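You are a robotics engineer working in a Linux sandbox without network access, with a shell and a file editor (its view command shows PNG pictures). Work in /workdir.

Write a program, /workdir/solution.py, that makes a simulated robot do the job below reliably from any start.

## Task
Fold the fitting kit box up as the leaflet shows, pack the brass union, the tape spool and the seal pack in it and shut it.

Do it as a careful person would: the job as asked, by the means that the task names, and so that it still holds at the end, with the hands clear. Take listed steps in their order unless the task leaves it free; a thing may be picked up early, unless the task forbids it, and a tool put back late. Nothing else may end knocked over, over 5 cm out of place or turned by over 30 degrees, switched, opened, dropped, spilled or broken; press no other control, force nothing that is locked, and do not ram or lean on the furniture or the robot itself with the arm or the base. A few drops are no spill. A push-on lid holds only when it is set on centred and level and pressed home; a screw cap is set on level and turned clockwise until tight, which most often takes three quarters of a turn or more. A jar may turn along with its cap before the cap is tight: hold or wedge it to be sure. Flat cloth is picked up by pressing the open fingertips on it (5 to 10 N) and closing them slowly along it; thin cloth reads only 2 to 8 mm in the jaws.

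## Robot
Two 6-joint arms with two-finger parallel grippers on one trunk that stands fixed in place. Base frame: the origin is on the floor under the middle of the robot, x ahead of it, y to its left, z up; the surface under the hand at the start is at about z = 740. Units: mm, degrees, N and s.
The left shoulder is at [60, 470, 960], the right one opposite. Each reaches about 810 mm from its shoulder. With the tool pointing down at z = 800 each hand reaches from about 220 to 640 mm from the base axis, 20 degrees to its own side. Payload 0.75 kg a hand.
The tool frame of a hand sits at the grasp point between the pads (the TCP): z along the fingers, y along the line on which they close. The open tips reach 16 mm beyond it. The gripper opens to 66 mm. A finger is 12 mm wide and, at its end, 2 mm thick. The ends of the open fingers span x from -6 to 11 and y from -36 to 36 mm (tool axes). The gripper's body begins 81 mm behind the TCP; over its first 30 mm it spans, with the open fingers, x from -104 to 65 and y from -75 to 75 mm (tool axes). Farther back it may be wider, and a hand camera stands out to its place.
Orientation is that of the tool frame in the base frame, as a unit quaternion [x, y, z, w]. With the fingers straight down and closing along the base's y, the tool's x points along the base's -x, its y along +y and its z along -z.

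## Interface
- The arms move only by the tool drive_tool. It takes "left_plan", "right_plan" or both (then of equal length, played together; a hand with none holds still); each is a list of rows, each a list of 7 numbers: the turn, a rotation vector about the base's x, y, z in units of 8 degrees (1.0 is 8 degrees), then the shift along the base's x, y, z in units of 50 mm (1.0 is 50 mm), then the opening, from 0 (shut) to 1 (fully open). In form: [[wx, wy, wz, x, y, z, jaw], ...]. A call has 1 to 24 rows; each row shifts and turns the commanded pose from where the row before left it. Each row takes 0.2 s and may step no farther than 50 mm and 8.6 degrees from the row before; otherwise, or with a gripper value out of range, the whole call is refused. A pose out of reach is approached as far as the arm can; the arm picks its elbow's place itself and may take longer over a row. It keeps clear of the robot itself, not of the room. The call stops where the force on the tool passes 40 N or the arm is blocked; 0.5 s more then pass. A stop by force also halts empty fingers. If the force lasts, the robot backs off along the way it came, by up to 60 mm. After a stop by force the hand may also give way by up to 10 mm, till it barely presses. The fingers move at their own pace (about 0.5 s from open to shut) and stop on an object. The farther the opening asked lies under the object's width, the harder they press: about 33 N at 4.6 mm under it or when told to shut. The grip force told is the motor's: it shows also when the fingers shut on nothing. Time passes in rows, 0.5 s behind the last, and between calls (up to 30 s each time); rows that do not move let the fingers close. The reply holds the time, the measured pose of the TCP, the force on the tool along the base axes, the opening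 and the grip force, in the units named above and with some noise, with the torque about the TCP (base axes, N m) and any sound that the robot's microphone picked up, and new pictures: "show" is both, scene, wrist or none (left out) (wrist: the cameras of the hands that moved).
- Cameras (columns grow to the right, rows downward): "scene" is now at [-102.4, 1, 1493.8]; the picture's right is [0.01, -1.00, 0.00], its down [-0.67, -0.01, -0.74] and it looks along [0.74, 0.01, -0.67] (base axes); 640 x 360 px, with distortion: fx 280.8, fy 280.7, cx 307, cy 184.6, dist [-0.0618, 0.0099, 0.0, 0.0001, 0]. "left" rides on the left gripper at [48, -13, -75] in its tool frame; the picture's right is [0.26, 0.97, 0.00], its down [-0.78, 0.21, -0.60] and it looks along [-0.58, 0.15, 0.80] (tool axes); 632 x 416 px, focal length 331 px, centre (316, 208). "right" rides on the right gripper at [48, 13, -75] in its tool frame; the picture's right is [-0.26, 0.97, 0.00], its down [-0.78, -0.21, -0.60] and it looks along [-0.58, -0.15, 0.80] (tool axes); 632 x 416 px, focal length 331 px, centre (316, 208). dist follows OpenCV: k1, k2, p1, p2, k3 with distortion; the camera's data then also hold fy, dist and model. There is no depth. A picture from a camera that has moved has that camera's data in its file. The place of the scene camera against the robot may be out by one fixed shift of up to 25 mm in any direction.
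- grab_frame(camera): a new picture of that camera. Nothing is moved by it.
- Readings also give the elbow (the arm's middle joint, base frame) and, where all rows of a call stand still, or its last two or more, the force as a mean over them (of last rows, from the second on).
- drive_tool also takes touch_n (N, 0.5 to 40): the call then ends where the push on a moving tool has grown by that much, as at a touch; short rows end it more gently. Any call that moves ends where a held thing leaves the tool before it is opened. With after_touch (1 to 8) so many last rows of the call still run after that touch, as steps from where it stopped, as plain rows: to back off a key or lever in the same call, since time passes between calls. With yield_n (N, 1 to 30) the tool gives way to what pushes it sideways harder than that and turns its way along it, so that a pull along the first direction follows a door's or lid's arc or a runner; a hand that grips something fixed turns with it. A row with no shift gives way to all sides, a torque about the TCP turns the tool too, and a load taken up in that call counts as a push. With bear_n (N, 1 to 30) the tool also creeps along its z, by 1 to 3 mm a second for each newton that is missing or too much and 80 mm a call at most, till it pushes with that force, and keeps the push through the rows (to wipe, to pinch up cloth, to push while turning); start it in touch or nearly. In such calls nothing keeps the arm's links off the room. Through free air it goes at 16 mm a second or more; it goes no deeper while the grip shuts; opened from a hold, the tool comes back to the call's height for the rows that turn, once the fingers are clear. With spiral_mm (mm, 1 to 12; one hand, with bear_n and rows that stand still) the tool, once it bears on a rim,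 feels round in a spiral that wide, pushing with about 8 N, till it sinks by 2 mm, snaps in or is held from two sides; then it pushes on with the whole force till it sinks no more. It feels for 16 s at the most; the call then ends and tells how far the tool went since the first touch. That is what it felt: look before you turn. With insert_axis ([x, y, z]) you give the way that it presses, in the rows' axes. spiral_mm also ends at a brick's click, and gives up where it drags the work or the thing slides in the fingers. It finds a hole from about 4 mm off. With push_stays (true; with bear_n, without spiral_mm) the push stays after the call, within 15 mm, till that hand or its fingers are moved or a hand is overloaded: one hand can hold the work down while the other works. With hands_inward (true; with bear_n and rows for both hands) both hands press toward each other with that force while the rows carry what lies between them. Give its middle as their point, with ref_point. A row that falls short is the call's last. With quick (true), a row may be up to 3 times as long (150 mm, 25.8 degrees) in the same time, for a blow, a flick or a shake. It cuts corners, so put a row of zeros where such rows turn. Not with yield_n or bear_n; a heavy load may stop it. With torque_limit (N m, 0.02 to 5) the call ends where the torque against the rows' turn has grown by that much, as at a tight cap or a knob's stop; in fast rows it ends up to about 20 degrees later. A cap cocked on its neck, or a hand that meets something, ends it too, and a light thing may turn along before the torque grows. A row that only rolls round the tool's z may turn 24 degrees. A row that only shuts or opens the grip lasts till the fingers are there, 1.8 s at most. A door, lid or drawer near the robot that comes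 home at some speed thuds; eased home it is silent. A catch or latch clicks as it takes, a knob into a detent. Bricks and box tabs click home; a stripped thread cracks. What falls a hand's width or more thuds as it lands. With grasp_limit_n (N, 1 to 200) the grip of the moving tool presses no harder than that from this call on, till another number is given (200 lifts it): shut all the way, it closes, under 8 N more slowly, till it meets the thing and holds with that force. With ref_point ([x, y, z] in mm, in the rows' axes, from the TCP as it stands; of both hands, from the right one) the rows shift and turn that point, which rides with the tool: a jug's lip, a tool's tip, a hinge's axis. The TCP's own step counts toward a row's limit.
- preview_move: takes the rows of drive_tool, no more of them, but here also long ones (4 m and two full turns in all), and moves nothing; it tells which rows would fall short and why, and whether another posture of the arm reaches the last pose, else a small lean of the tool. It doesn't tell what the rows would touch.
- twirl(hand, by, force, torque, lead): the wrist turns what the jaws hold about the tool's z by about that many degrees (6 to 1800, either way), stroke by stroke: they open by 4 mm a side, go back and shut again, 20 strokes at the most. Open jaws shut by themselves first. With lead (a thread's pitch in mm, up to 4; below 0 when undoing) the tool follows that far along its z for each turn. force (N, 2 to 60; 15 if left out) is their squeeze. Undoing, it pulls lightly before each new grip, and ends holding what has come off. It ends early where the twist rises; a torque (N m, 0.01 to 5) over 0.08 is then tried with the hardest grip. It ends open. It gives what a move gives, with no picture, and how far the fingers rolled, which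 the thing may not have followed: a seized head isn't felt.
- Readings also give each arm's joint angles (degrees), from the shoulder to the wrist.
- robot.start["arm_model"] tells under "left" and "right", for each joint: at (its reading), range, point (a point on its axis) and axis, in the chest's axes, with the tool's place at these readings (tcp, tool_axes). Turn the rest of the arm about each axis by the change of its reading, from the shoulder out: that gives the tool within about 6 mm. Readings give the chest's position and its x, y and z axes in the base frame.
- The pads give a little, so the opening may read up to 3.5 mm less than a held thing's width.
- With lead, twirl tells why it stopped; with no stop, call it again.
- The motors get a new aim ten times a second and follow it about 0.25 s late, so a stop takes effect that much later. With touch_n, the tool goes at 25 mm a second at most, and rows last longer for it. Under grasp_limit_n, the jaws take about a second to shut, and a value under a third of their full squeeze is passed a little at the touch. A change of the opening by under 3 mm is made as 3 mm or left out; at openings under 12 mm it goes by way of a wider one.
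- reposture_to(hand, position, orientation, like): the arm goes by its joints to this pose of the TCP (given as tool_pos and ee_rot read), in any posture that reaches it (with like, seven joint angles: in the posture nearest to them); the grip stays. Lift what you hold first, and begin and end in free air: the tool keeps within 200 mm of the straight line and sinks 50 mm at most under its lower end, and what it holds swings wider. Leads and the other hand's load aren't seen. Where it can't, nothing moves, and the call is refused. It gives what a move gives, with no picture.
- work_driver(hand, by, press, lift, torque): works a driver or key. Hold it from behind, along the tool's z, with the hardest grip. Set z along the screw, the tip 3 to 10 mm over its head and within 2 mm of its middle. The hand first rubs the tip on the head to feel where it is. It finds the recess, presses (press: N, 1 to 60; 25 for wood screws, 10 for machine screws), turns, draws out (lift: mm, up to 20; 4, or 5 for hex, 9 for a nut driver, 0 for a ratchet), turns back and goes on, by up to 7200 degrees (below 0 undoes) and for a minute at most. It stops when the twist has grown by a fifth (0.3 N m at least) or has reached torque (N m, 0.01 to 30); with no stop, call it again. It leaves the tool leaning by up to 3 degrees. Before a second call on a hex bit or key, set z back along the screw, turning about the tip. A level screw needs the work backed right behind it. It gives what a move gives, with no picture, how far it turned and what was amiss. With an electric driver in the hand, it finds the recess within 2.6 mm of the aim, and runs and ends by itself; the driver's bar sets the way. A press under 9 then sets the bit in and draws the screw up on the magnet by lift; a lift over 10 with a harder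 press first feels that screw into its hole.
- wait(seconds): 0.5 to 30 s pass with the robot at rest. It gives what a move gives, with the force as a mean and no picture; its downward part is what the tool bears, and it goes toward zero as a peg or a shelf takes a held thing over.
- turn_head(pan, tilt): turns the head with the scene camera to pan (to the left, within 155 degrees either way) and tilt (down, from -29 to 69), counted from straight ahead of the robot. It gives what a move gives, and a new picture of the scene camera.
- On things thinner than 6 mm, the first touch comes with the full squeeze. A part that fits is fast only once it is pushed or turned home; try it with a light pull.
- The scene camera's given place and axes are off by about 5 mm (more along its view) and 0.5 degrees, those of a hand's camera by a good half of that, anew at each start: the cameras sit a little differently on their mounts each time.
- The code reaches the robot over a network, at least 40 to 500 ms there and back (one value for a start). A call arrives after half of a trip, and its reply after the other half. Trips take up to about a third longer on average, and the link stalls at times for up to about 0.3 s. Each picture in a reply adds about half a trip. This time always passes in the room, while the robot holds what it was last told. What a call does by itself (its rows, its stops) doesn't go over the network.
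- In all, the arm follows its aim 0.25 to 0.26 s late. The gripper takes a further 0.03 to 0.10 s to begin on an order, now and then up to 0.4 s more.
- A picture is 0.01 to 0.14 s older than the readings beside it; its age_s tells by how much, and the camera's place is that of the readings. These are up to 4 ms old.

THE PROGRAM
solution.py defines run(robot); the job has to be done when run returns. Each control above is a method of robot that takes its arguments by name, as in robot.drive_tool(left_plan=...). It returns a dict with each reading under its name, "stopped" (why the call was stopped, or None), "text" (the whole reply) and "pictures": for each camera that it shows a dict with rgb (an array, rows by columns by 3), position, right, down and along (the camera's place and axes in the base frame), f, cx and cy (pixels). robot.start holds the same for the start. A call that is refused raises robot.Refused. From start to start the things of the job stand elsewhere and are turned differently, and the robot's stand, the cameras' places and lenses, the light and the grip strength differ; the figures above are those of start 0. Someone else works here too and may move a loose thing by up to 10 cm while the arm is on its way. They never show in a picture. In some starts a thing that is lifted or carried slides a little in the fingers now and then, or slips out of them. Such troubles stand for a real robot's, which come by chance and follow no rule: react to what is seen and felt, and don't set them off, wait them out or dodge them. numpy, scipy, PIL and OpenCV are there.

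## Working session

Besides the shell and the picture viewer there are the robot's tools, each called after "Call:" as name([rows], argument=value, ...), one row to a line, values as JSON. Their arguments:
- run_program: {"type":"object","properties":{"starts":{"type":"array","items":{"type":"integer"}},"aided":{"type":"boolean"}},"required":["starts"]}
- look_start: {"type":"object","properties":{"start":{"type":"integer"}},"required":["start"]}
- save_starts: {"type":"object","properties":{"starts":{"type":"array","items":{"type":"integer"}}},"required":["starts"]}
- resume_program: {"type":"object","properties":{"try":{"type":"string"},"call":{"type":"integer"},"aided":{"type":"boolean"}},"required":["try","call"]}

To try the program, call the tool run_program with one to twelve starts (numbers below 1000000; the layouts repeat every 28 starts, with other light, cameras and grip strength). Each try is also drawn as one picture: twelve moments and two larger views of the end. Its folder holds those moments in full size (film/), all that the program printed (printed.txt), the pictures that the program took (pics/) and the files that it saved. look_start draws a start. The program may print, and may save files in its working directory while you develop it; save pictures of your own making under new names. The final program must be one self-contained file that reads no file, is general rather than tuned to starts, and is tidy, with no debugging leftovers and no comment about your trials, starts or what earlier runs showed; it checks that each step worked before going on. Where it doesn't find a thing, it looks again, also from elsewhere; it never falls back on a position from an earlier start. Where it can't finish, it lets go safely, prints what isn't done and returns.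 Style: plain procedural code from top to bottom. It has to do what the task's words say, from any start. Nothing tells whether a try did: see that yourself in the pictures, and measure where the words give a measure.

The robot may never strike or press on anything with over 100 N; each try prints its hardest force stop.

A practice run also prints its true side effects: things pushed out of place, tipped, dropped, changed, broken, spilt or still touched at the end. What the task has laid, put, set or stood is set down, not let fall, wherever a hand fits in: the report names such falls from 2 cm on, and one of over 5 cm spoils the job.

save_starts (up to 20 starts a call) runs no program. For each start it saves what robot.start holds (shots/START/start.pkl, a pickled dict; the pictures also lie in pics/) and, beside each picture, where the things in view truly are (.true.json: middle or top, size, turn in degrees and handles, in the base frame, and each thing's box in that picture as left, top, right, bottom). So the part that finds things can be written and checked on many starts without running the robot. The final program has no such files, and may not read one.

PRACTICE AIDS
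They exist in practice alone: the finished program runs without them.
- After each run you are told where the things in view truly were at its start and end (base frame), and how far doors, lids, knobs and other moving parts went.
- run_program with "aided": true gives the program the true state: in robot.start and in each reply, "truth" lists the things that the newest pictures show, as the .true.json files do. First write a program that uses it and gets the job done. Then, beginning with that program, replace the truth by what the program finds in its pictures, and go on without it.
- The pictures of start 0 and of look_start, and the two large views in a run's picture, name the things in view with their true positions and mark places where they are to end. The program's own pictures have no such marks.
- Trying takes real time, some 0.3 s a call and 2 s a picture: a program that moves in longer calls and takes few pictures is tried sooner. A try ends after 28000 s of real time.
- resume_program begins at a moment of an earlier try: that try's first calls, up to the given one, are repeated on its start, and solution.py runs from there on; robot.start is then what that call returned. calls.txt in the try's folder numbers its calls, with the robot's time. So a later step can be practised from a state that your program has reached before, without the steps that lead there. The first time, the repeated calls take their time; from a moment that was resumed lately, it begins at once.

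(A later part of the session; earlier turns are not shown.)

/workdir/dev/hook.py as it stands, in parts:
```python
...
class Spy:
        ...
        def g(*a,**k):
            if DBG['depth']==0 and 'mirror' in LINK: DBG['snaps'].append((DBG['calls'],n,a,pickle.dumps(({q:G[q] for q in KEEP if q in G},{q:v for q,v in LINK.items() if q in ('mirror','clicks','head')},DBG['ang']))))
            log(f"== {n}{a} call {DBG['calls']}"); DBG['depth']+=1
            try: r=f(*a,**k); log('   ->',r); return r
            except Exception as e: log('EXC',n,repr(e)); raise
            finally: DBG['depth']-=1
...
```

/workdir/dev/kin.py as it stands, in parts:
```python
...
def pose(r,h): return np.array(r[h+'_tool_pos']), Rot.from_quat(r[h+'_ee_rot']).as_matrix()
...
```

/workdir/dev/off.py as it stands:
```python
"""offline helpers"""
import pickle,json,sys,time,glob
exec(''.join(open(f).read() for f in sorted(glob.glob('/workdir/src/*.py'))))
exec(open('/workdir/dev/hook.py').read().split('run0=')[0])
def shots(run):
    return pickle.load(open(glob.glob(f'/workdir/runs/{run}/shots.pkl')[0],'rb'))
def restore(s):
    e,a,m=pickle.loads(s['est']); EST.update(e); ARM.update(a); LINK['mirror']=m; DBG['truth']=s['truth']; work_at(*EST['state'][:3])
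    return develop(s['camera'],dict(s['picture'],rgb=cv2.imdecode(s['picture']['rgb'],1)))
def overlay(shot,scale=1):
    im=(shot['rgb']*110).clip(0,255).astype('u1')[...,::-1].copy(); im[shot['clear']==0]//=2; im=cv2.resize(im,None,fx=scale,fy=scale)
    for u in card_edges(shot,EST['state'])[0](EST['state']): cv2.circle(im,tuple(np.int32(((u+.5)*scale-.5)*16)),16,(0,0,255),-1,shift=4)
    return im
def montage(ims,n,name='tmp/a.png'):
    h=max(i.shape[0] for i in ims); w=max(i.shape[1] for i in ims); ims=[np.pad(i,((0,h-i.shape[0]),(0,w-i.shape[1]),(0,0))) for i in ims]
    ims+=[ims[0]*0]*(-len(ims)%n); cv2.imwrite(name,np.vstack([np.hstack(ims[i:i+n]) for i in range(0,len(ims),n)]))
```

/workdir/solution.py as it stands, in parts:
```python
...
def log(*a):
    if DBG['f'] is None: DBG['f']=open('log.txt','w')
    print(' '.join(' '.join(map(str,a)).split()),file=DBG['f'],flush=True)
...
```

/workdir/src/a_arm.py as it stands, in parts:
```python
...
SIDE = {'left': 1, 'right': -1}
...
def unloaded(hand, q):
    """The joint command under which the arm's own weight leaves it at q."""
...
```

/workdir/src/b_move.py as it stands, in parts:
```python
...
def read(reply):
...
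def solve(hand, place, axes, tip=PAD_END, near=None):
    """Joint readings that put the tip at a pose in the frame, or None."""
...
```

Call:
run_program(starts=[14,25,9,6,1,7,8,19], aided=true)

```text
start 14: the program ran to its end; ended at 865 s after 388 calls; force stops 4, the hardest at 40 N; side effects: none; picture: runs/058_start14/film.png
truly, at the start (base frame, mm): fitting kit box middle [450.0, -3.0, 741.0], turned 157.0 degrees; brass union middle [643.0, 214.0, 752.0], turned -119.0 degrees; fitting kit box inside top [450.0, -4.0, 743.0], turned 157.0 degrees; tape spool middle [505.0, 273.0, 749.0], turned -129.0 degrees; seal pack middle [468.0, -439.0, 751.0], turned -145.0 degrees; fitting kit box right lid wing middle [278.0, -160.0, 741.0], turned to 0.0 degrees (shut 90.0, open 0.0); fitting kit box right back ear middle [310.0, -58.0, 741.0], turned to 0.0 degrees (shut 90.0, open 0.0); fitting kit box back wall middle [408.0, -101.0, 741.0], turned to -0.0 degrees (shut 90.0, open 0.0); fitting kit box lid middle [368.0, -195.0, 741.0], turned to -0.0 degrees (shut 90.0, open 0.0); fitting kit box right front ear middle [395.0, 138.0, 741.0], turned to -0.0 degrees (shut 90.0, open 0.0); fitting kit box right side middle [352.0, 40.0, 741.0], turned to -0.0 degrees (shut 90.0, open 0.0); fitting kit box lid flap middle [329.0, -284.0, 741.0], turned to 0.0 degrees (shut 90.0, open 0.0); fitting kit box left lid wing middle [455.0, -236.0, 741.0], turned to 0.0 degrees (shut 90.0, open 0.0); fitting kit box left back ear middle [507.0, -143.0, 741.0], turned to 0.0 degrees (shut 90.0, open 0.0); fitting kit box front wall middle [493.0, 96.0, 741.0], turned to -0.0 degrees (shut 90.0, open 0.0); fitting kit box wall top middle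 [504.0, 123.0, 741.0], turned to -0.0 degrees (shut 90.0, open 0.0)
truly, at the end (base frame, mm): 
truly, parts that move: fitting kit box right lid wing turns from 90 (shut) to 0 (open) degrees: 0 at the start, -0.1 to 162.4 on the way, 94.4 at the end; fitting kit box right back ear turns from 90 (shut) to 0 (open) degrees: 0 at the start, -61.4 to 154.3 on the way, 89.5 at the end; fitting kit box back wall turns from 90 (shut) to 0 (open) degrees: -0 at the start, -2.8 to 90.7 on the way, 87.6 at the end; fitting kit box lid turns from 90 (shut) to 0 (open) degrees: -0 at the start, -1.5 to 94.8 on the way, 93 at the end; fitting kit box right front ear turns from 90 (shut) to 0 (open) degrees: -0 at the start, -61.5 to 152.4 on the way, 89.6 at the end; fitting kit box right side turns from 90 (shut) to 0 (open) degrees: -0 at the start, -0 to 155.7 on the way, 89.7 at the end; fitting kit box lid flap turns from 90 (shut) to 0 (open) degrees: 0 at the start, -6.3 to 126.6 on the way, 86.7 at the end; fitting kit box left lid wing turns from 90 (shut) to 0 (open) degrees: 0 at the start, 0 to 155.3 on the way, 92.2 at the end
Stopped, because stopped in row 4 (right hand): the force on the tool passed its limit at 40 N (the readings are from after the stop); the commanded pose is now the measured one.  Not done: shutting the lid.

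start 25: the program ran to its end; ended at 716 s after 284 calls; force stops 1, the hardest at 40 N; side effects: none; picture: runs/058_start25/film.png
truly, at the start (base frame, mm): fitting kit box middle [485.0, 13.0, 741.0], turned 168.0 degrees; brass union middle [369.0, 277.0, 752.0], turned -63.0 degrees; fitting kit box inside top [485.0, 11.0, 743.0], turned 168.0 degrees; tape spool middle [674.0, 222.0, 749.0], turned -153.0 degrees; seal pack middle [389.0, -405.0, 751.0], turned 72.0 degrees; fitting kit box right lid wing middle [348.0, -176.0, 741.0], turned to 0.0 degrees (shut 90.0, open 0.0); fitting kit box right back ear middle [359.0, -70.0, 741.0], turned to 0.0 degrees (shut 90.0, open 0.0); fitting kit box lid middle [443.0, -192.0, 741.0], turned to 0.0 degrees (shut 90.0, open 0.0); fitting kit box back wall middle [464.0, -92.0, 741.0], turned to -0.0 degrees (shut 90.0, open 0.0); fitting kit box right side middle [380.0, 34.0, 741.0], turned to -0.0 degrees (shut 90.0, open 0.0); fitting kit box lid flap middle [424.0, -288.0, 741.0], turned to 0.0 degrees (shut 90.0, open 0.0); fitting kit box left lid wing middle [537.0, -215.0, 741.0], turned to 0.0 degrees (shut 90.0, open 0.0); fitting kit box right front ear middle [402.0, 140.0, 741.0], turned to -0.0 degrees (shut 90.0, open 0.0); fitting kit box left back ear middle [569.0, -113.0, 741.0], turned to 0.0 degrees (shut 90.0, open 0.0); fitting kit box left side middle [590.0, -9.0, 741.0], turned to -0.0 degrees (shut 90.0, open 0.0); fitting kit box front wall middle [507.0, 118.0, 741.0], turned to -0.0 degrees (shut 90.0, open 0.0)
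truly, at the end (base frame, mm): fitting kit box middle [387.0, 7.0, 741.0], turned -177.0 degrees; brass union middle [496.0, 273.0, 752.0], turned -65.0 degrees; fitting kit box inside top [387.0, 5.0, 743.0], turned -177.0 degrees; tape spool middle [536.0, 368.0, 749.0], turned -153.0 degrees; seal pack middle [387.0, -453.0, 751.0], turned 72.0 degrees; fitting kit box lid flap middle [401.0, -240.0, 877.0], turned to 62.4 degrees (shut 90.0, open 0.0); fitting kit box right lid wing middle [322.0, -176.0, 832.0], turned to 94.7 degrees (shut 90.0, open 0.0); fitting kit box lid middle [398.0, -180.0, 814.0], turned to -0.4 degrees (shut 90.0, open 0.0); fitting kit box left lid wing middle [473.0, -167.0, 832.0], turned to 92.7 degrees (shut 90.0, open 0.0)
truly, parts that move: fitting kit box right lid wing turns from 90 (shut) to 0 (open) degrees: 0 at the start, 0 to 158.8 on the way, 94.7 at the end; fitting kit box right back ear turns from 90 (shut) to 0 (open) degrees: 0 at the start, -48.5 to 154.5 on the way, 89.1 at the end; fitting kit box lid turns from 90 (shut) to 0 (open) degrees: 0 at the start, -1.4 to 11.1 on the way, -0.4 at the end; fitting kit box back wall turns from 90 (shut) to 0 (open) degrees: -0 at the start, -2.7 to 60.9 on the way, 36.5 at the end; fitting kit box right side turns from 90 (shut) to 0 (open) degrees: -0 at the start, -0 to 152 on the way, 89.7 at the end; fitting kit box lid flap turns from 90 (shut) to 0 (open) degrees: 0 at the start, -8.6 to 106.6 on the way, 62.4 at the end; fitting kit box left lid wing turns from 90 (shut) to 0 (open) degrees: 0 at the start, 0 to 161.9 on the way, 92.7 at the end; fitting kit box right front ear turns from 90 (shut) to 0 (open) degrees: -0 at the start, -48.5 to 153.8 on the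 way, 89.8 at the end
Stopped, because stopped in row 2 (left hand): the force on the tool passed its limit at 40 N (the readings are from after the stop); the commanded pose is now the measured one.  Not done: folding the back wall, the wings and the flap; packing the parts; shutting the lid.

start 9: the program ran to its end; ended at 517 s after 216 calls; force stops 4, the hardest at 47 N; side effects: none; picture: runs/058_start9/film.png
truly, at the start (base frame, mm): fitting kit box middle [426.0, 31.0, 741.0], turned -162.0 degrees; brass union middle [550.0, 282.0, 752.0], turned -83.0 degrees; fitting kit box inside top [426.0, 30.0, 743.0], turned -162.0 degrees; tape spool middle [458.0, 366.0, 749.0], turned 126.0 degrees; seal pack middle [653.0, -314.0, 751.0], turned 31.0 degrees; fitting kit box right side middle [324.0, -1.0, 741.0], turned to -0.0 degrees (shut 90.0, open 0.0); fitting kit box right back ear middle [356.0, -103.0, 741.0], turned to 0.0 degrees (shut 90.0, open 0.0); fitting kit box inner wall middle [376.0, 188.0, 741.0], turned to -0.0 degrees (shut 90.0, open 0.0); fitting kit box wall top middle [384.0, 161.0, 741.0], turned to -0.0 degrees (shut 90.0, open 0.0); fitting kit box front wall middle [393.0, 133.0, 741.0], turned to -0.0 degrees (shut 90.0, open 0.0); fitting kit box right front ear middle [291.0, 101.0, 741.0], turned to -0.0 degrees (shut 90.0, open 0.0); fitting kit box right lid wing middle [398.0, -201.0, 741.0], turned to 0.0 degrees (shut 90.0, open 0.0); fitting kit box back wall middle [458.0, -71.0, 741.0], turned to -0.0 degrees (shut 90.0, open 0.0); fitting kit box left front ear middle [495.0, 166.0, 741.0], turned to -0.0 degrees (shut 90.0, open 0.0); fitting kit box lid middle [489.0, -168.0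, 741.0], turned to 0.0 degrees (shut 90.0, open 0.0); fitting kit box left side middle [528.0, 64.0, 741.0], turned to -0.0 degrees (shut 90.0, open 0.0)
truly, at the end (base frame, mm): fitting kit box middle [363.0, 27.0, 742.0], turned -167.0 degrees; brass union middle [550.0, 282.0, 752.0], turned -83.0 degrees; fitting kit box inside top [364.0, 26.0, 743.0], turned -167.0 degrees; tape spool middle [480.0, 390.0, 749.0], turned 125.0 degrees; seal pack middle [533.0, -385.0, 751.0], turned 31.0 degrees; fitting kit box lid flap middle [435.0, -271.0, 742.0], turned to 0.3 degrees (shut 90.0, open 0.0); fitting kit box right lid wing middle [319.0, -202.0, 742.0], turned to 0.5 degrees (shut 90.0, open 0.0); fitting kit box lid middle [412.0, -176.0, 741.0], turned to 0.0 degrees (shut 90.0, open 0.0)
truly, parts that move: fitting kit box right side turns from 90 (shut) to 0 (open) degrees: -0 at the start, -0 to 152.2 on the way, 88.4 at the end; fitting kit box right back ear turns from 90 (shut) to 0 (open) degrees: 0 at the start, -49.3 to 153.6 on the way, 74 at the end; fitting kit box inner wall turns from 90 (shut) to 0 (open) degrees: -0 at the start, -0 to 109.6 on the way, 100 at the end; fitting kit box wall top turns from 90 (shut) to 0 (open) degrees: -0 at the start, -0.1 to 96.8 on the way, 79 at the end; fitting kit box front wall turns from 90 (shut) to 0 (open) degrees: -0 at the start, -0.1 to 90.5 on the way, 89.6 at the end; fitting kit box right front ear turns from 90 (shut) to 0 (open) degrees: -0 at the start, -49.3 to 153.8 on the way, 89.9 at the end; fitting kit box right lid wing turns from 90 (shut) to 0 (open) degrees: 0 at the start, 0 to 0.5 on the way, 0.5 at the end; fitting kit box back wall turns from 90 (shut) to 0 (open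) degrees: -0 at the start, -1 to 0.5 on the way, -0 at the end
Stopped, because stopped in row 4 (left hand): the force on the tool passed its limit at 44 N (the readings are from after the stop); the commanded pose is now the measured one.  Not done: folding and locking the front wall; folding the back wall, the wings and the flap; packing the parts; shutting the lid.

start 6: the program ran to its end; ended at 748 s after 309 calls; force stops 1, the hardest at 40 N; side effects: none; picture: runs/058_start6/film.png
truly, at the start (base frame, mm): fitting kit box middle [352.0, 32.0, 741.0], turned -25.0 degrees; brass union middle [537.0, 477.0, 752.0], turned -135.0 degrees; fitting kit box inside top [352.0, 33.0, 743.0], turned -25.0 degrees; tape spool middle [256.0, 415.0, 749.0], turned 82.0 degrees; seal pack middle [468.0, -232.0, 751.0], turned 146.0 degrees; fitting kit box front wall middle [306.0, -65.0, 741.0], turned to -0.0 degrees (shut 90.0, open 0.0); fitting kit box left side middle [255.0, 77.0, 741.0], turned to -0.0 degrees (shut 90.0, open 0.0); fitting kit box left front ear middle [209.0, -20.0, 741.0], turned to -0.0 degrees (shut 90.0, open 0.0); fitting kit box wall top middle [294.0, -91.0, 741.0], turned to -0.0 degrees (shut 90.0, open 0.0); fitting kit box inner wall middle [282.0, -117.0, 741.0], turned to 0.0 degrees (shut 90.0, open 0.0); fitting kit box right side middle [449.0, -14.0, 741.0], turned to -0.0 degrees (shut 90.0, open 0.0); fitting kit box back wall middle [397.0, 129.0, 741.0], turned to -0.0 degrees (shut 90.0, open 0.0); fitting kit box right front ear middle [403.0, -111.0, 741.0], turned to -0.0 degrees (shut 90.0, open 0.0); fitting kit box left back ear middle [300.0, 174.0, 741.0], turned to 0.0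 degrees (shut 90.0, open 0.0); fitting kit box right back ear middle [494.0, 83.0, 741.0], turned to 0.0 degrees (shut 90.0, open 0.0); fitting kit box left lid wing middle [354.0, 265.0, 741.0], turned to 0.0 degrees (shut 90.0, open 0.0)
truly, at the end (base frame, mm): fitting kit box middle [381.0, 0.0, 741.0], turned -2.0 degrees; brass union middle [537.0, 477.0, 752.0], turned -135.0 degrees; fitting kit box inside top [381.0, 1.0, 743.0], turned -2.0 degrees; tape spool middle [256.0, 415.0, 749.0], turned 82.0 degrees; seal pack middle [499.0, -266.0, 751.0], turned 146.0 degrees; fitting kit box lid flap middle [390.0, 274.0, 858.0], turned to -3.2 degrees (shut 90.0, open 0.0); fitting kit box left lid wing middle [312.0, 185.0, 827.0], turned to 95.2 degrees (shut 90.0, open 0.0); fitting kit box lid middle [387.0, 190.0, 809.0], turned to -1.3 degrees (shut 90.0, open 0.0); fitting kit box right lid wing middle [462.0, 180.0, 827.0], turned to 96.9 degrees (shut 90.0, open 0.0)
truly, parts that move: fitting kit box front wall turns from 90 (shut) to 0 (open) degrees: -0 at the start, -0.1 to 90.5 on the way, 89.4 at the end; fitting kit box left side turns from 90 (shut) to 0 (open) degrees: -0 at the start, -0 to 154.5 on the way, 90.2 at the end; fitting kit box left front ear turns from 90 (shut) to 0 (open) degrees: -0 at the start, -57.6 to 152.7 on the way, 89.6 at the end; fitting kit box wall top turns from 90 (shut) to 0 (open) degrees: -0 at the start, -0 to 96.6 on the way, 88.5 at the end; fitting kit box inner wall turns from 90 (shut) to 0 (open) degrees: 0 at the start, 0 to 110.7 on the way, 90.7 at the end; fitting kit box right side turns from 90 (shut) to 0 (open) degrees: -0 at the start, -0 to 159.5 on the way, 90.4 at the end; fitting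 kit box back wall turns from 90 (shut) to 0 (open) degrees: -0 at the start, -2.5 to 82.4 on the way, 32.5 at the end; fitting kit box right front ear turns from 90 (shut) to 0 (open) degrees: -0 at the start, -73.9 to 150.7 on the way, 89.6 at the end
Stopped, because stopped in row 2 (right hand): the force on the tool passed its limit at 40 N (the readings are from after the stop); the commanded pose is now the measured one.  Not done: folding the back wall, the wings and the flap; packing the parts; shutting the lid.

start 1: the program ran to its end; ended at 819 s after 357 calls; force stops 1, the hardest at 40 N; side effects: none; picture: runs/058_start1/film.png
truly, at the start (base frame, mm): fitting kit box middle [390.0, 172.0, 741.0], turned -168.0 degrees; brass union middle [458.0, 434.0, 752.0], turned 34.0 degrees; fitting kit box inside top [391.0, 171.0, 743.0], turned -168.0 degrees; tape spool middle [288.0, 491.0, 749.0], turned 81.0 degrees; seal pack middle [378.0, -278.0, 751.0], turned 87.0 degrees; fitting kit box right back ear middle [309.0, 45.0, 741.0], turned to 0.0 degrees (shut 90.0, open 0.0); fitting kit box right lid wing middle [342.0, -56.0, 741.0], turned to 0.0 degrees (shut 90.0, open 0.0); fitting kit box right side middle [286.0, 149.0, 741.0], turned to -0.0 degrees (shut 90.0, open 0.0); fitting kit box back wall middle [414.0, 68.0, 741.0], turned to -0.0 degrees (shut 90.0, open 0.0); fitting kit box lid middle [436.0, -32.0, 741.0], turned to 0.0 degrees (shut 90.0, open 0.0); fitting kit box right front ear middle [263.0, 254.0, 741.0], turned to -0.0 degrees (shut 90.0, open 0.0); fitting kit box lid flap middle [457.0, -127.0, 741.0], turned to 0.0 degrees (shut 90.0, open 0.0); fitting kit box inner wall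 middle [355.0, 333.0, 741.0], turned to -0.0 degrees (shut 90.0, open 0.0); fitting kit box left back ear middle [518.0, 91.0, 741.0], turned to 0.0 degrees (shut 90.0, open 0.0); fitting kit box wall top middle [361.0, 305.0, 741.0], turned to -0.0 degrees (shut 90.0, open 0.0); fitting kit box left lid wing middle [531.0, -14.0, 741.0], turned to 0.0 degrees (shut 90.0, open 0.0)
truly, at the end (base frame, mm): 
truly, parts that move: fitting kit box right back ear turns from 90 (shut) to 0 (open) degrees: 0 at the start, -47.4 to 153.1 on the way, 89.6 at the end; fitting kit box right lid wing turns from 90 (shut) to 0 (open) degrees: 0 at the start, 0 to 158.6 on the way, 94 at the end; fitting kit box right side turns from 90 (shut) to 0 (open) degrees: -0 at the start, -0 to 151.6 on the way, 89.8 at the end; fitting kit box back wall turns from 90 (shut) to 0 (open) degrees: -0 at the start, -2.3 to 90.7 on the way, 87.6 at the end; fitting kit box lid turns from 90 (shut) to 0 (open) degrees: 0 at the start, -1.1 to 94.8 on the way, 93.1 at the end; fitting kit box right front ear turns from 90 (shut) to 0 (open) degrees: -0 at the start, -47.4 to 153.7 on the way, 89.6 at the end; fitting kit box lid flap turns from 90 (shut) to 0 (open) degrees: 0 at the start, -8.4 to 131 on the way, 86.6 at the end; fitting kit box inner wall turns from 90 (shut) to 0 (open) degrees: -0 at the start, -0 to 110 on the way, 90.3 at the end
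Stopped, because stopped in row 4 (right hand): the force on the tool passed its limit at 40 N (the readings are from after the stop); the commanded pose is now the measured one.  Not done: shutting the lid.

start 7: the program ran to its end; ended at 772 s after 388 calls; force stops 1, the hardest at 40 N; side effects: none; picture: runs/058_start7/film.png
truly, at the start (base frame, mm): fitting kit box middle [367.0, 135.0, 741.0], turned -174.0 degrees; brass union middle [359.0, 409.0, 752.0], turned -1.0 degrees; fitting kit box inside top [367.0, 133.0, 743.0], turned -174.0 degrees; tape spool middle [556.0, 307.0, 749.0], turned -176.0 degrees; seal pack middle [288.0, -223.0, 751.0], turned -32.0 degrees; fitting kit box right back ear middle [273.0, 17.0, 741.0], turned to 0.0 degrees (shut 90.0, open 0.0); fitting kit box right lid wing middle [295.0, -87.0, 741.0], turned to 0.0 degrees (shut 90.0, open 0.0); fitting kit box back wall middle [379.0, 28.0, 741.0], turned to -0.0 degrees (shut 90.0, open 0.0); fitting kit box lid middle [390.0, -73.0, 741.0], turned to 0.0 degrees (shut 90.0, open 0.0); fitting kit box right side middle [260.0, 123.0, 741.0], turned to -0.0 degrees (shut 90.0, open 0.0); fitting kit box inner wall middle [348.0, 299.0, 741.0], turned to -0.0 degrees (shut 90.0, open 0.0); fitting kit box wall top middle [352.0, 270.0, 741.0], turned to -0.0 degrees (shut 90.0, open 0.0); fitting kit box front wall middle [355.0, 242.0, 741.0], turned to -0.0 degrees (shut 90.0, open 0.0); fitting kit box right front ear middle [248.0, 230.0, 741.0], turned to -0.0 degrees (shut 90.0, open 0.0); fitting kit box lid flap middle [401.0, -170.0, 741.0], turned to 0.0 degrees (shut 90.0, open 0.0); fitting kit box left front ear middle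 [461.0, 254.0, 741.0], turned to -0.0 degrees (shut 90.0, open 0.0)
truly, at the end (base frame, mm): fitting kit box middle [385.0, 13.0, 742.0], turned -175.0 degrees; brass union middle [359.0, 409.0, 752.0], turned -1.0 degrees; fitting kit box inside top [386.0, 11.0, 743.0], turned -175.0 degrees; tape spool middle [556.0, 307.0, 749.0], turned -176.0 degrees; seal pack middle [351.0, -452.0, 751.0], turned -33.0 degrees; fitting kit box lid flap middle [410.0, -292.0, 742.0], turned to 0.3 degrees (shut 90.0, open 0.0); fitting kit box right lid wing middle [306.0, -207.0, 742.0], turned to 0.2 degrees (shut 90.0, open 0.0); fitting kit box lid middle [402.0, -195.0, 742.0], turned to -0.2 degrees (shut 90.0, open 0.0); fitting kit box inner wall middle [372.0, 177.0, 742.0], turned to -0.1 degrees (shut 90.0, open 0.0)
truly, parts that move: fitting kit box right back ear turns from 90 (shut) to 0 (open) degrees: 0 at the start, -36.8 to 151.6 on the way, 89.7 at the end; fitting kit box right lid wing turns from 90 (shut) to 0 (open) degrees: 0 at the start, 0 to 0.4 on the way, 0.2 at the end; fitting kit box back wall turns from 90 (shut) to 0 (open) degrees: -0 at the start, -0.3 to 0.3 on the way, 0.2 at the end; fitting kit box lid turns from 90 (shut) to 0 (open) degrees: 0 at the start, -0.3 to 0.3 on the way, -0.2 at the end; fitting kit box right side turns from 90 (shut) to 0 (open) degrees: -0 at the start, -0 to 148.9 on the way, 88 at the end; fitting kit box inner wall turns from 90 (shut) to 0 (open) degrees: -0 at the start, -0.2 to 0.4 on the way, -0.1 at the end; fitting kit box wall top turns from 90 (shut) to 0 (open) degrees: -0 at the start, -0.1 to 1.2 on the way, 0.4 at the end; fitting kit box front wall turns from 90 (shut) to 0 (open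) degrees: -0 at the start, -0.2 to 0.7 on the way, -0 at the end
Stopped, because it did not come out right.  Not done: folding and locking the front wall; folding the back wall, the wings and the flap; packing the parts; shutting the lid.

start 8: the program ran to its end; ended at 225 s after 99 calls; force stops 0; side effects: none; picture: runs/058_start8/film.png
truly, at the start (base frame, mm): fitting kit box middle [484.0, 187.0, 741.0], turned -172.0 degrees; brass union middle [583.0, 369.0, 752.0], turned -75.0 degrees; fitting kit box inside top [484.0, 185.0, 743.0], turned -172.0 degrees; tape spool middle [448.0, 462.0, 749.0], turned 77.0 degrees; seal pack middle [502.0, -245.0, 751.0], turned 122.0 degrees; fitting kit box right lid wing middle [417.0, -37.0, 741.0], turned to 0.0 degrees (shut 90.0, open 0.0); fitting kit box right back ear middle [392.0, 66.0, 741.0], turned to 0.0 degrees (shut 90.0, open 0.0); fitting kit box lid middle [512.0, -21.0, 741.0], turned to 0.0 degrees (shut 90.0, open 0.0); fitting kit box back wall middle [499.0, 81.0, 741.0], turned to -0.0 degrees (shut 90.0, open 0.0); fitting kit box lid flap middle [526.0, -117.0, 741.0], turned to 0.0 degrees (shut 90.0, open 0.0); fitting kit box right side middle [378.0, 172.0, 741.0], turned to -0.0 degrees (shut 90.0, open 0.0); fitting kit box right front ear middle [363.0, 279.0, 741.0], turned to -0.0 degrees (shut 90.0, open 0.0); fitting kit box inner wall middle [461.0, 350.0, 741.0], turned to -0.0 degrees (shut 90.0, open 0.0); fitting kit box wall top middle [465.0, 322.0, 741.0], turned to -0.0 degrees (shut 90.0, open 0.0); fitting kit box front wall middle [469.0, 293.0, 741.0], turned to -0.0 degrees (shut 90.0, open 0.0); fitting kit box left lid wing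 middle [609.0, -11.0, 741.0], turned to 0.0 degrees (shut 90.0, open 0.0)
truly, at the end (base frame, mm): fitting kit box middle [459.0, 11.0, 742.0], turned -177.0 degrees; brass union middle [533.0, 512.0, 752.0], turned -75.0 degrees; fitting kit box inside top [459.0, 9.0, 743.0], turned -177.0 degrees; tape spool middle [448.0, 462.0, 749.0], turned 77.0 degrees; seal pack middle [517.0, -385.0, 751.0], turned 122.0 degrees; fitting kit box lid flap middle [477.0, -295.0, 742.0], turned to 0.5 degrees (shut 90.0, open 0.0); fitting kit box right lid wing middle [375.0, -207.0, 742.0], turned to 0.6 degrees (shut 90.0, open 0.0); fitting kit box lid middle [471.0, -198.0, 741.0], turned to 0.3 degrees (shut 90.0, open 0.0); fitting kit box inner wall middle [450.0, 175.0, 742.0], turned to -0.0 degrees (shut 90.0, open 0.0)
truly, parts that move: fitting kit box right lid wing turns from 90 (shut) to 0 (open) degrees: 0 at the start, 0 to 0.6 on the way, 0.6 at the end; fitting kit box right back ear turns from 90 (shut) to 0 (open) degrees: 0 at the start, 0 to 0 on the way, -0 at the end; fitting kit box lid turns from 90 (shut) to 0 (open) degrees: 0 at the start, 0 to 0.4 on the way, 0.3 at the end; fitting kit box back wall turns from 90 (shut) to 0 (open) degrees: -0 at the start, -0.5 to -0 on the way, -0.3 at the end; fitting kit box lid flap turns from 90 (shut) to 0 (open) degrees: 0 at the start, 0 to 0.5 on the way, 0.5 at the end; fitting kit box right side turns from 90 (shut) to 0 (open) degrees: -0 at the start, -0 to 0.2 on the way, 0.2 at the end; fitting kit box right front ear turns from 90 (shut) to 0 (open) degrees: -0 at the start, -0 to 0.3 on the way, 0.3 at the end; fitting kit box inner wall turns from 90 (shut) to 0 (open) degrees: -0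 at the start, -0 to -0 on the way, -0 at the end
Stopped, because the right hand cannot reach its work.  Not done: folding the sides up; folding the ears in; folding and locking the front wall; folding the back wall, the wings and the flap; packing the parts; shutting the lid.

start 19: the program ran to its end; ended at 854 s after 372 calls; force stops 1, the hardest at 40 N; side effects: none; picture: runs/058_start19/film.png
truly, at the start (base frame, mm): fitting kit box middle [449.0, 83.0, 741.0], turned 140.0 degrees; brass union middle [592.0, 338.0, 752.0], turned 87.0 degrees; fitting kit box inside top [447.0, 82.0, 743.0], turned 140.0 degrees; tape spool middle [417.0, 389.0, 749.0], turned 86.0 degrees; seal pack middle [442.0, -318.0, 751.0], turned -7.0 degrees; fitting kit box right front ear middle [435.0, 234.0, 741.0], turned to -0.0 degrees (shut 90.0, open 0.0); fitting kit box inner wall middle [554.0, 209.0, 741.0], turned to -0.0 degrees (shut 90.0, open 0.0); fitting kit box wall top middle [536.0, 188.0, 741.0], turned to -0.0 degrees (shut 90.0, open 0.0); fitting kit box front wall middle [517.0, 165.0, 741.0], turned to -0.0 degrees (shut 90.0, open 0.0); fitting kit box right side middle [366.0, 151.0, 741.0], turned to 0.0 degrees (shut 90.0, open 0.0); fitting kit box right lid wing middle [238.0, -19.0, 741.0], turned to 0.0 degrees (shut 90.0, open 0.0); fitting kit box lid middle [315.0, -78.0, 741.0], turned to -0.0 degrees (shut 90.0, open 0.0); fitting kit box back wall middle [380.0, 0.0, 741.0], turned to -0.0 degrees (shut 90.0, open 0.0); fitting kit box right back ear middle [298.0, 69.0, 741.0], turned to 0.0 degrees (shut 90.0, open 0.0); fitting kit box left front ear middle [600.0, 97.0, 741.0], turned to -0.0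 degrees (shut 90.0, open 0.0); fitting kit box lid flap middle [252.0, -153.0, 741.0], turned to -0.0 degrees (shut 90.0, open 0.0)
truly, at the end (base frame, mm): 
truly, parts that move: fitting kit box right front ear turns from 90 (shut) to 0 (open) degrees: -0 at the start, -53.2 to 153.4 on the way, 89.6 at the end; fitting kit box inner wall turns from 90 (shut) to 0 (open) degrees: -0 at the start, -0.1 to 110.2 on the way, 90.8 at the end; fitting kit box wall top turns from 90 (shut) to 0 (open) degrees: -0 at the start, -0 to 97.4 on the way, 88.4 at the end; fitting kit box front wall turns from 90 (shut) to 0 (open) degrees: -0 at the start, -0.1 to 90.5 on the way, 89.4 at the end; fitting kit box right side turns from 90 (shut) to 0 (open) degrees: 0 at the start, 0 to 153.3 on the way, 90.3 at the end; fitting kit box right lid wing turns from 90 (shut) to 0 (open) degrees: 0 at the start, 0 to 157.7 on the way, 92.5 at the end; fitting kit box lid turns from 90 (shut) to 0 (open) degrees: -0 at the start, -2.4 to 94.8 on the way, 94.8 at the end; fitting kit box back wall turns from 90 (shut) to 0 (open) degrees: -0 at the start, -2.6 to 90.6 on the way, 87.7 at the end
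Stopped, because it did not come out right.  Not done: shutting the lid.
```

```bash
cd /workdir; for d in runs/058*; do echo "$d $(stat -c %y $d/solution.py $d/log.txt| cut -c12-19 | tr '\n' ' ')"; done; cat > dev/ex.sh <<'E'
#!/bin/bash
# exceptions and stops with context
for d in runs/$1*; do echo "### $d"; grep -A1 "STOP.*force\|STOP.*block" $d/log.txt | grep -v "^--" | sed 's/(the readings.*//; s/stopped in row//; s/the force on the tool passed its limit at//' | cut -c1-150; grep "^EXC" $d/log.txt | grep -v "stopped in" | cut -c1-110;  done
E
chmod +x dev/ex.sh; dev/ex.sh 058
```

```text
runs/058_start1 13:01:09 13:25:20 
runs/058_start14 13:01:09 13:26:11 
runs/058_start19 13:01:39 13:25:04 
runs/058_start25 13:01:40 13:20:30 
runs/058_start6 13:01:38 13:22:02 
runs/058_start7 13:01:40 13:22:29 
runs/058_start8 13:01:10 13:07:04 
runs/058_start9 13:01:09 13:14:49 
### runs/058_start1
STOP  4 (right hand):  40 N (the reading
#350 806s shut_lid:1468 r[-5 15 86] e[-5 -9 32] g66
### runs/058_start14
STOP  5 (right hand):  40 N (the reading
#47 102s drag_blank:954 l[-43 -102 5] e[-42 10 2] g0 r[88 199 4] e[89 -18 1] g0 box[-3 4 -24]
STOP  5 (right hand):  40 N (the reading
#55 119s drag_blank:954 l[-38 -107 5] e[-36 5 2] g0 r[77 203 3] e[74 -16 0] g0 box[-4 0 -20]
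STOP  4 (right hand):  40 N (the reading
#63 136s drag_blank:954 l[-35 -111 5] e[-35 3 2] g0 r[73 200 3] e[68 -17 0] g0 box[-4 -3 -19] top=1
STOP  4 (right hand):  40 N (the reading
#381 852s shut_lid:1468 r[-4 16 86] e[-4 -9 32] g66
### runs/058_start19
STOP  5 (right hand):  40 N (the reading
#45 97s drag_blank:954 l[-3 -119 3] e[-21 -24 0] g0 r[-7 209 4] e[39 -17 1] g0 box[-5 -15 -11]
### runs/058_start25
STOP  2 (left hand):  40 N 
#281 708s withdraw:318 l[-2 -80 4] e[0 -4 -226] g18 r[-1 232 194] e[-1 0 -36] g27 box[-2 0 0] front=89
EXC move_aside RuntimeError('the part has slipped out of the hand')
### runs/058_start6
STOP  2 (right hand):  40 N (the reading
#306 738s let_go:857 l[6 -83 4] e[2 -5 -7] g18 r[-76 296 165] e[0 0 0] g66 box[-2 2 1] top=88
EXC crease_wing RuntimeError('the left hand cannot reach its work')
EXC crease_wing RuntimeError('the left hand cannot reach its work')
EXC crease_wing RuntimeError('the left hand cannot reach its work')
### runs/058_start7
STOP  8 (left hand):  40 N 
#56 111s drag_blank:954 l[6 -203 3] e[3 -88 -0] g0 r[4 132 4] e[3 -81 1] g0 box[-0 -88 1] top=1
EXC move_aside RuntimeError('the seal pack is not firmly in the hand')
EXC drag_blank RuntimeError('the blank does not slide into place')
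EXC fold_ear RuntimeError('the blank does not slide into place')
### runs/058_start8
EXC fold_side RuntimeError('the right hand cannot reach its work')
EXC fold_side RuntimeError('the right hand cannot reach its work')
EXC fold_side RuntimeError('the right hand cannot reach its work')
EXC fold_side RuntimeError('the right hand cannot reach its work')
### runs/058_start9
STOP  7 (right hand):  40 N (the reading
#185 445s lock_tabs:1150 l[3 -78 63] e[3 -1 8] g0 s+=89
STOP  3 (left hand):  47 N 
#193 470s drag_blank:954 l[32 -165 -0] e[29 -46 -3] g0 r[-31 166 5] e[-32 -49 2] g0 box[12 -40 11]
STOP  4 (left hand):  42 N 
#201 487s drag_blank:954 l[35 -152 -0] e[32 -36 -3] g1 r[-22 176 5] e[-22 -37 2] g0 box[16 -33 10]
STOP  4 (left hand):  44 N 
#209 503s drag_blank:954 l[33 -151 0] e[34 -33 -3] g0 r[-18 181 5] e[-18 -30 2] g0 box[20 -24 9]
```

```bash
cd /workdir && cat > dev/lg.sh <<'E'
#!/bin/bash
# lg.sh run from to
awk -v a=$2 -v b=$3 '{ if (match($0,/^#[0-9]+/)) n=substr($0,2,RLENGTH-1)+0; if (n>=a && n<=b) print }' runs/$1/log.txt | grep -v "park:\|calibrate:\|withdraw:.*g[0-9]*$" | sed 's/(the readings.*//; s/; the commanded pose.*//' | cut -c1-${4:-150}
E
chmod +x dev/lg.sh; grep -n "fold_front" runs/058_start7/log.txt | head -3; N=$(grep -m1 "== fold_front" runs/058_start7/log.txt | awk '{print $NF}'); dev/lg.sh 058_start7 $((N+3)) $((N+11)) 130; echo; grep -h "lift_edge" runs/058_start{1,14,19,25,6,9}/log.txt | grep -v "s[+-]=" | grep "front=" | sed 's/ r\[.*g0//' | cut -c1-110; echo; dev/lg.sh 058_start9 176 186 | sed 's/ r\[.*g0//'; echo;  grep "==\|EXC" runs/058_start6/log.txt | tail -12 | cut -c1-80
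```

```text
277:== fold_front() call 237
297:#255 528s fold_front:1162 r[-1 37 2] e[-1 -1 -1] g0 box[-3 1 0]
317:== fold_front() call 274
#240 506s drag_blank:941 l[3 -123 2] e[3 -8 -1] g0 r[2 215 2] e[2 0 -1] g0 box[-2 2 0]
#241 508s drag_blank:954 l[5 -132 3] e[2 -9 -0] g0 r[2 209 2] e[1 -6 -1] g0 box[-1 -7 1]
#242 fit scene 0.96 at 383 14 184 err [-2. 1.8 -0.2] s+112/88 s-85/89 e--85/89 e-+95/91
#243 511s drag_blank:954 l[5 -132 3] e[2 -9 -0] g0 r[4 213 2] e[1 -5 -1] g0 box[-1 -7 1]
#244 fit scene 0.98 at 383 14 184 err [-2.1 1.7 -0.1] s+112/88 s-85/89 e--85/89 e-+95/91
#245 514s drag_blank:954 l[5 -132 3] e[2 -9 -0] g0 r[6 217 2] e[1 -4 -1] g0 box[-1 -7 1]
#246 fit scene 0.96 at 383 13 184 err [-2. 1.7 -0.2] s+112/88 s-85/89 e--85/89 e-+95/91
#247 516s drag_blank:954 l[5 -132 2] e[3 -9 -1] g0 r[9 223 2] e[2 -3 -1] g0 box[-1 -6 1]
#248 fit scene 0.97 at 383 13 184 err [-2.1 1.4 -0.3] s+112/88 s-85/89 e--85/89 e-+95/91

#148 368s lift_edge:986 l[3 -146 81] e[3 13 6] g66 box[5 -0 0] inner=10 top=16 front=40
#149 369s lift_edge:990 l[2 -184 80] e[0 1 -1] g66 box[5 -1 0] inner=0 top=4 front=13
#189 436s lift_edge:986 l[2 -146 77] e[2 12 3] g66 box[-3 1 0] inner=11 top=20 front=36
#190 437s lift_edge:990 l[0 -186 73] e[-2 0 -4] g66 box[-3 1 0] inner=0 top=6 front=11
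#172 408s lift_edge:986 l[-2 -146 80] e[-2 12 6] g66 box[-2 6 -0] inner=12 top=23 front=35
#173 409s lift_edge:990 l[-4 -186 78] e[-2 0 -2] g66 box[-2 6 -0] inner=-0 top=7 front=10
#191 461s lift_edge:986 l[3 -144 81] e[3 15 6] g66 box[-3 -0 0] inner=11 top=24 front=35
#192 462s lift_edge:990 l[1 -183 80] e[-1 1 -2] g66 box[-3 -0 0] inner=0 top=8 front=10
#197 463s lift_edge:986 l[6 -148 81] e[6 11 6] g66 box[-2 4 -0] inner=10 top=12 front=41
#198 464s lift_edge:990 l[10 -187 79] e[4 0 -2] g66 box[-2 4 -0] inner=0 top=1 front=14
#163 402s lift_edge:986 l[3 -146 82] e[3 13 8] g66 box[-2 2 0] inner=10 top=11 front=43
#164 403s lift_edge:990 l[3 -184 83] e[0 1 1] g66 box[-2 2 0] inner=0 top=-0 front=15

#176 428s pinch_inner_wall:1117 l[0 -85 15] e[0 -1 1] g26 box[-1 2 -0] inner=60 e--=90
#177 430s pinch_inner_wall:1119 l[0 -87 16] e[0 -3 2] g10 box[-1 2 -0] inner=109 top=69 e--=90 s-=89
#178 433s pinch_inner_wall:1127 l[-1 -90 16] e[-1 0 2] g27 box[-1 2 -0] e--=90
#179 436s lock_tabs:1135 l[2 -79 18] e[2 0 -2] g9 box[-1 2 -0] top=70
#180 437s lock_tabs:1138 l[2 -80 17] e[2 -1 -1] g9 box[-1 2 -0] inner=103 top=77
SOUND ['heard: click, click']
#181 438s lock_tabs:1138 l[2 -80 16] e[2 -1 -2] g9 box[-1 2 -0] inner=100 top=80
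#182 440s lock_tabs:1138 l[2 -80 12] e[2 -1 -6] g9 box[-1 2 -0]
#183 441s lock_tabs:1138 l[3 -80 8] e[3 -1 -10] g9 box[-1 2 -0]
#184 443s lock_tabs:1143 l[4 -81 5] e[1 -1 -3] g27 box[-1 2 -0] inner=99
STOP stopped in row 7 (right hand): the force on the tool passed its limit at 40 N (the reading
#185 445s lock_tabs:1150 l[3 -78 63] e[3 -1 8] g0 s+=89
EXC fold_front RuntimeError('stopped in row 7 (right hand): the force on the tool passed its limit at 40 N 
#186 454s let_go:857 l[3 -79 61] e[1 -1 -2] g12 r[-2 37 5] e[0 0 -0] g12 box[16 -42 9] e-+=73 top=79 e++=74 inner=100

== fold_front() call 177
== drag_blank(array([385., 5., 184.]),) call 177
== raise_back() call 226
== fold_wing(('wing', 1),) call 241
== crease_wing(('wing', 1),) call 250
== fold_wing(('wing', -1),) call 259
== crease_wing(('wing', -1),) call 269
EXC crease_wing RuntimeError('the left hand cannot reach its work')
== crease_wing(('wing', -1),) call 283
EXC crease_wing RuntimeError('the left hand cannot reach its work')
== crease_wing(('wing', -1),) call 297
EXC crease_wing RuntimeError('the left hand cannot reach its work')
```

```bash
cd /workdir && dev/lg.sh 058_start7 251 274 150 | grep -v " fit " | sed 's/ r\[.*g0//' | head -12; grep "s+[0-9]*/" runs/058_start7/log.txt | head -2 | cut -c1-120; echo; dev/lg.sh 058_start6 269 283 150; dev/lg.sh 058_start6 228 240 150| grep -v " fit "; echo; dev/lg.sh 058_start19 353 358 170
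```

```text
-> None
#252 525s hover:905 l[-1 -171 81] e[-1 -6 1] g66 box[-2 2 0]
#255 528s fold_front:1162 box[-3 1 0]
#256 531s lift_edge:975 l[2 -201 -0] e[2 -6 -0] g66 box[-3 0 0]
#257 534s lift_edge:986 l[9 -147 83] e[9 12 9] g66 box[-3 -0 0] top=0
#258 536s lift_edge:990 l[12 -191 84] e[3 -4 1] g66 box[-3 -0 0]
#262 544s raise_front:1095 l[4 -54 44] e[4 -13 -10] g56 box[-2 1 0]
#263 waited box[-2 1 0]
#264 549s raise_front:1098 l[3 -63 77] e[3 -5 -1] g56 box[-2 1 0]
#265 551s roll_inner_wall:1109 l[4 -54 46] e[4 -12 -8] g53 box[-2 1 0]
#266 552s roll_inner_wall:1109 l[5 -58 30] e[5 -12 -7] g42 box[-2 1 0]
#267 554s roll_inner_wall:1109 l[3 -68 22] e[3 -10 -3] g26 box[-2 1 0]
#89 fit scene 1.00 at 390 17 183 err [-1.8 1.5 0. ] s+109/88 e+--22/-17 e++-20/-17
#91 fit scene 0.90 at 390 17 183 err [-1.9 1.4 -0. ] s+108/88 e+--23/-17 e++-21/-17

#269 fit scene 0.97 at 389 8 185 err [-2.2 5.5 0.3] flap-0/-5 w-75/79
-> True
== crease_wing(('wing', -1),) call 269
#270 651s hold_tray:1213 l[0 -77 10] e[-3 -2 -2] g8 box[-2 6 -0]
#272 659s hover:905 r[-69 296 164] e[1 -1 -1] g66 box[-2 6 -0]
#274 fit scene 0.98 at 389 9 185 err [-2.4 5.8 0.1] flap-0/-5 w-75/79
#274 fit right 0.56 at 388 9 185 err [-2.7 6. 0.1] flap-0/-5
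STOP stopped in row 8 (left hand): the held thing left the tool
#277 669s crease_wing:1313 r[-51 161 146] e[-4 7 -2] g9 box[0 7 -1] w-=162 flap=-4 lid=3 back=59
#278 waited box[1 6 -1]
EXC crease_wing RuntimeError('the left hand cannot reach its work')
#279 680s let_go:857 l[2 -78 4] e[2 -2 -5] g21 r[-50 159 145] e[0 -1 -1] g20 box[4 3 -1] w-=138 back=57
#280 682s let_go:860 l[0 -78 116] e[0 -2 -4] g21 r[-47 160 229] e[4 0 -1] g20 box[-8 30 4]t22 w-=133 lid=1 back=46
#283 fit scene 0.87 at 390 -33 178 err [-2.5 4.4 -1.9] back35/46 flap-0/-4 w-132/97
== crease_wing(('wing', -1),) call 283
#230 529s hold_tray:1200 l[1 -78 11] e[1 0 -1] g8 box[-2 4 -0] inner=89
#231 531s hold_tray:1208 l[2 -78 13] e[1 0 -1] g8 box[-0 4 -1]
#233 533s hold_tray:1213 l[2 -77 11] e[0 1 -2] g8 box[-1 5 -0]
#234 538s raise_back:1231 r[3 371 167] e[3 1 -3] g0 box[-1 5 -0]
#235 541s raise_back:1234 l[1 -89 12] e[1 -2 -5] g8 box[-2 -19 -0]t38 back=-2 lid=-1
#236 543s raise_back:1236 r[3 174 182] e[3 2 -1] g0 box[-2 -19 -0]t39
#237 546s raise_back:1241 l[-3 -80 11] e[-3 -2 -1] g9 r[0 150 132] e[0 3 -5] g0 box[-6 2 1]t3 lid=11 s+=90 back=51
#238 547s raise_back:1244 r[2 84 150] e[2 1 -2] g0 box[-6 2 1]t2 lid=10 back=80
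#239 waited box[-6 2 1]t1 lid=8 back=82
#240 560s raise_back:1250 r[-2 362 197] e[-2 2 -3] g66 box[-6 2 1] e++=89 back=36 lid=-0

#353 811s shut_lid:1423 l[-3 -87 39] e[-3 -2 -3] g66 r[-1 -65 116] e[-1 1 2] g0
#354 815s shut_lid:1428 l[0 -84 38] e[0 1 -4] g66 r[2 80 185] e[2 -3 -1] g0 seal [359 -59 754 0] flap=85 lid=95
#355 817s shut_lid:1436 l[1 -82 39] e[1 3 -3] g66 r[4 55 122] e[4 -6 -3] g6
#356 819s shut_lid:1436 l[2 -81 39] e[2 4 -3] g66 r[3 50 101] e[3 -4 -3] g32
#357 820s shut_lid:1436 l[2 -80 39] e[2 5 -3] g66 r[4 44 95] e[4 -3 -3] g51
#358 822s shut_lid:1436 l[2 -80 39] e[2 5 -3] g66 r[2 37 92] e[2 -4 -0] g66
```

```bash
cd /workdir && cat > tmp/fr.py <<'E'
exec(open('/workdir/dev/off.py').read())
np.set_printoptions(precision=2,linewidth=200)
for run in sorted(glob.glob('runs/058*'))+['runs/055_start13']:
    S=shots(run[5:]); rows={h:{} for h in SIDE}
    for s in S:
        e,a,m=pickle.loads(s['est'])
        for h in SIDE:
            A=a[h]
            if np.abs(A['force']).max()<.01 and A['width']>-1 and not 1<A['width']<60 and abs(A['slack']).min()>0: rows[h][tuple(np.round(A['aim'],2))]=(A['read']-A['aim'],A['slack'],unloaded(h,A['aim'])-A['aim'])
    for h in SIDE:
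        E_,SL,SG=map(np.array,zip(*rows[h].values())); fr=[];sg=[];res=[]
        for j in range(6):
            Xm=np.c_[-SL[:,j],-SG[:,j]]; c=np.linalg.solve(Xm.T@Xm+np.eye(2)*1e-3,Xm.T@E_[:,j]); fr.append(1+c[0]); sg.append(1+c[1]); res.append((E_[:,j]-Xm@c).std())
        print(run[9:],h[0],len(E_),'fric x',np.array(fr),'sag x',np.array(sg)[1:5],'res',np.array(res))
E
python3 tmp/fr.py
```

```text
start1 l 38 fric x [1.   0.8  1.07 0.8  0.05 1.05] sag x [ 0.96  1.47 -0.01 -1.01] res [0.19 0.31 0.32 0.24 0.37 0.38]
start1 r 40 fric x [2.04 0.89 0.99 0.46 0.25 1.19] sag x [ 1.09  1.43 -0.12  2.44] res [0.28 0.29 0.34 0.37 0.36 0.5 ]
start14 l 47 fric x [1.31 1.05 0.77 0.2  0.21 0.78] sag x [ 1.45  1.05 -1.65 -3.06] res [0.28 0.36 0.42 0.39 0.56 0.53]
start14 r 45 fric x [ 0.39  0.86  1.4  -1.66  0.69  0.22] sag x [ 0.71  2.26  1.45 -1.27] res [0.27 0.38 0.58 0.52 0.51 0.65]
start19 l 40 fric x [1.42 1.03 1.03 0.54 0.27 1.36] sag x [ 1.19  1.19 -0.22 -3.22] res [0.31 0.36 0.44 0.29 0.32 0.58]
start19 r 43 fric x [1.65 0.88 1.19 0.31 0.17 0.82] sag x [0.88 1.65 1.11 0.37] res [0.44 0.41 0.58 0.25 0.54 0.47]
start25 l 33 fric x [ 0.78  0.88  0.63 -0.12 -0.27  1.27] sag x [ 1.09  1.36 -1.56  0.69] res [0.28 0.35 0.42 0.19 0.41 0.44]
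start25 r 33 fric x [ 0.99  0.88  1.1  -0.04  0.27  1.1 ] sag x [ 0.93  1.63 -0.1   0.94] res [0.24 0.29 0.42 0.35 0.4  0.53]
start6 l 40 fric x [ 0.53  0.8   1.38 -0.07  0.84  0.87] sag x [  0.5    2.88  -1.99 -15.07] res [0.3  0.34 0.58 0.21 0.44 0.47]
start6 r 38 fric x [1.2  0.59 1.06 1.16 0.88 1.32] sag x [ 0.4   3.15  0.85 -3.83] res [0.36 0.58 0.72 0.21 0.44 0.44]
start7 l 57 fric x [-0.28  0.88  1.97 -0.84  1.87 -0.25] sag x [ 0.11  3.33 -7.78  0.38] res [0.43 0.5  0.94 0.47 0.77 0.9 ]
start7 r 56 fric x [ 2.04  0.88  0.84 -0.52 -0.63  0.79] sag x [  1.32   1.69  -5.08 -10.73] res [0.25 0.33 0.41 0.28 0.49 0.69]
start8 l 18 fric x [0.9  0.72 1.04 0.66 0.31 1.33] sag x [ 0.92  1.29  2.03 -2.93] res [0.21 0.19 0.21 0.14 0.18 0.25]
start8 r 18 fric x [ 1.35  0.81  0.57 -0.47  0.87  1.72] sag x [ 1.11  1.32 -0.49 -2.62] res [0.23 0.33 0.52 0.26 0.38 0.43]
start9 l 33 fric x [0.87 0.91 1.4  0.54 0.37 0.51] sag x [ 0.91  1.51 -1.1  -2.58] res [0.29 0.37 0.45 0.37 0.43 0.44]
start9 r 31 fric x [1.13 0.95 1.14 0.24 0.83 1.05] sag x [ 1.01  1.46 -1.99 -2.58] res [0.26 0.3  0.38 0.28 0.4  0.55]
start13 l 34 fric x [ 1.08  0.94  0.95  0.82 -0.02  1.39] sag x [ 1.08  1.22 -1.13 -1.02] res [0.22 0.3  0.42 0.22 0.37 0.41]
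start13 r 39 fric x [ 1.6   0.99  0.92 -0.05 -0.16  1.1 ] sag x [1.15 1.24 0.02 3.89] res [0.24 0.36 0.52 0.28 0.42 0.43]
```

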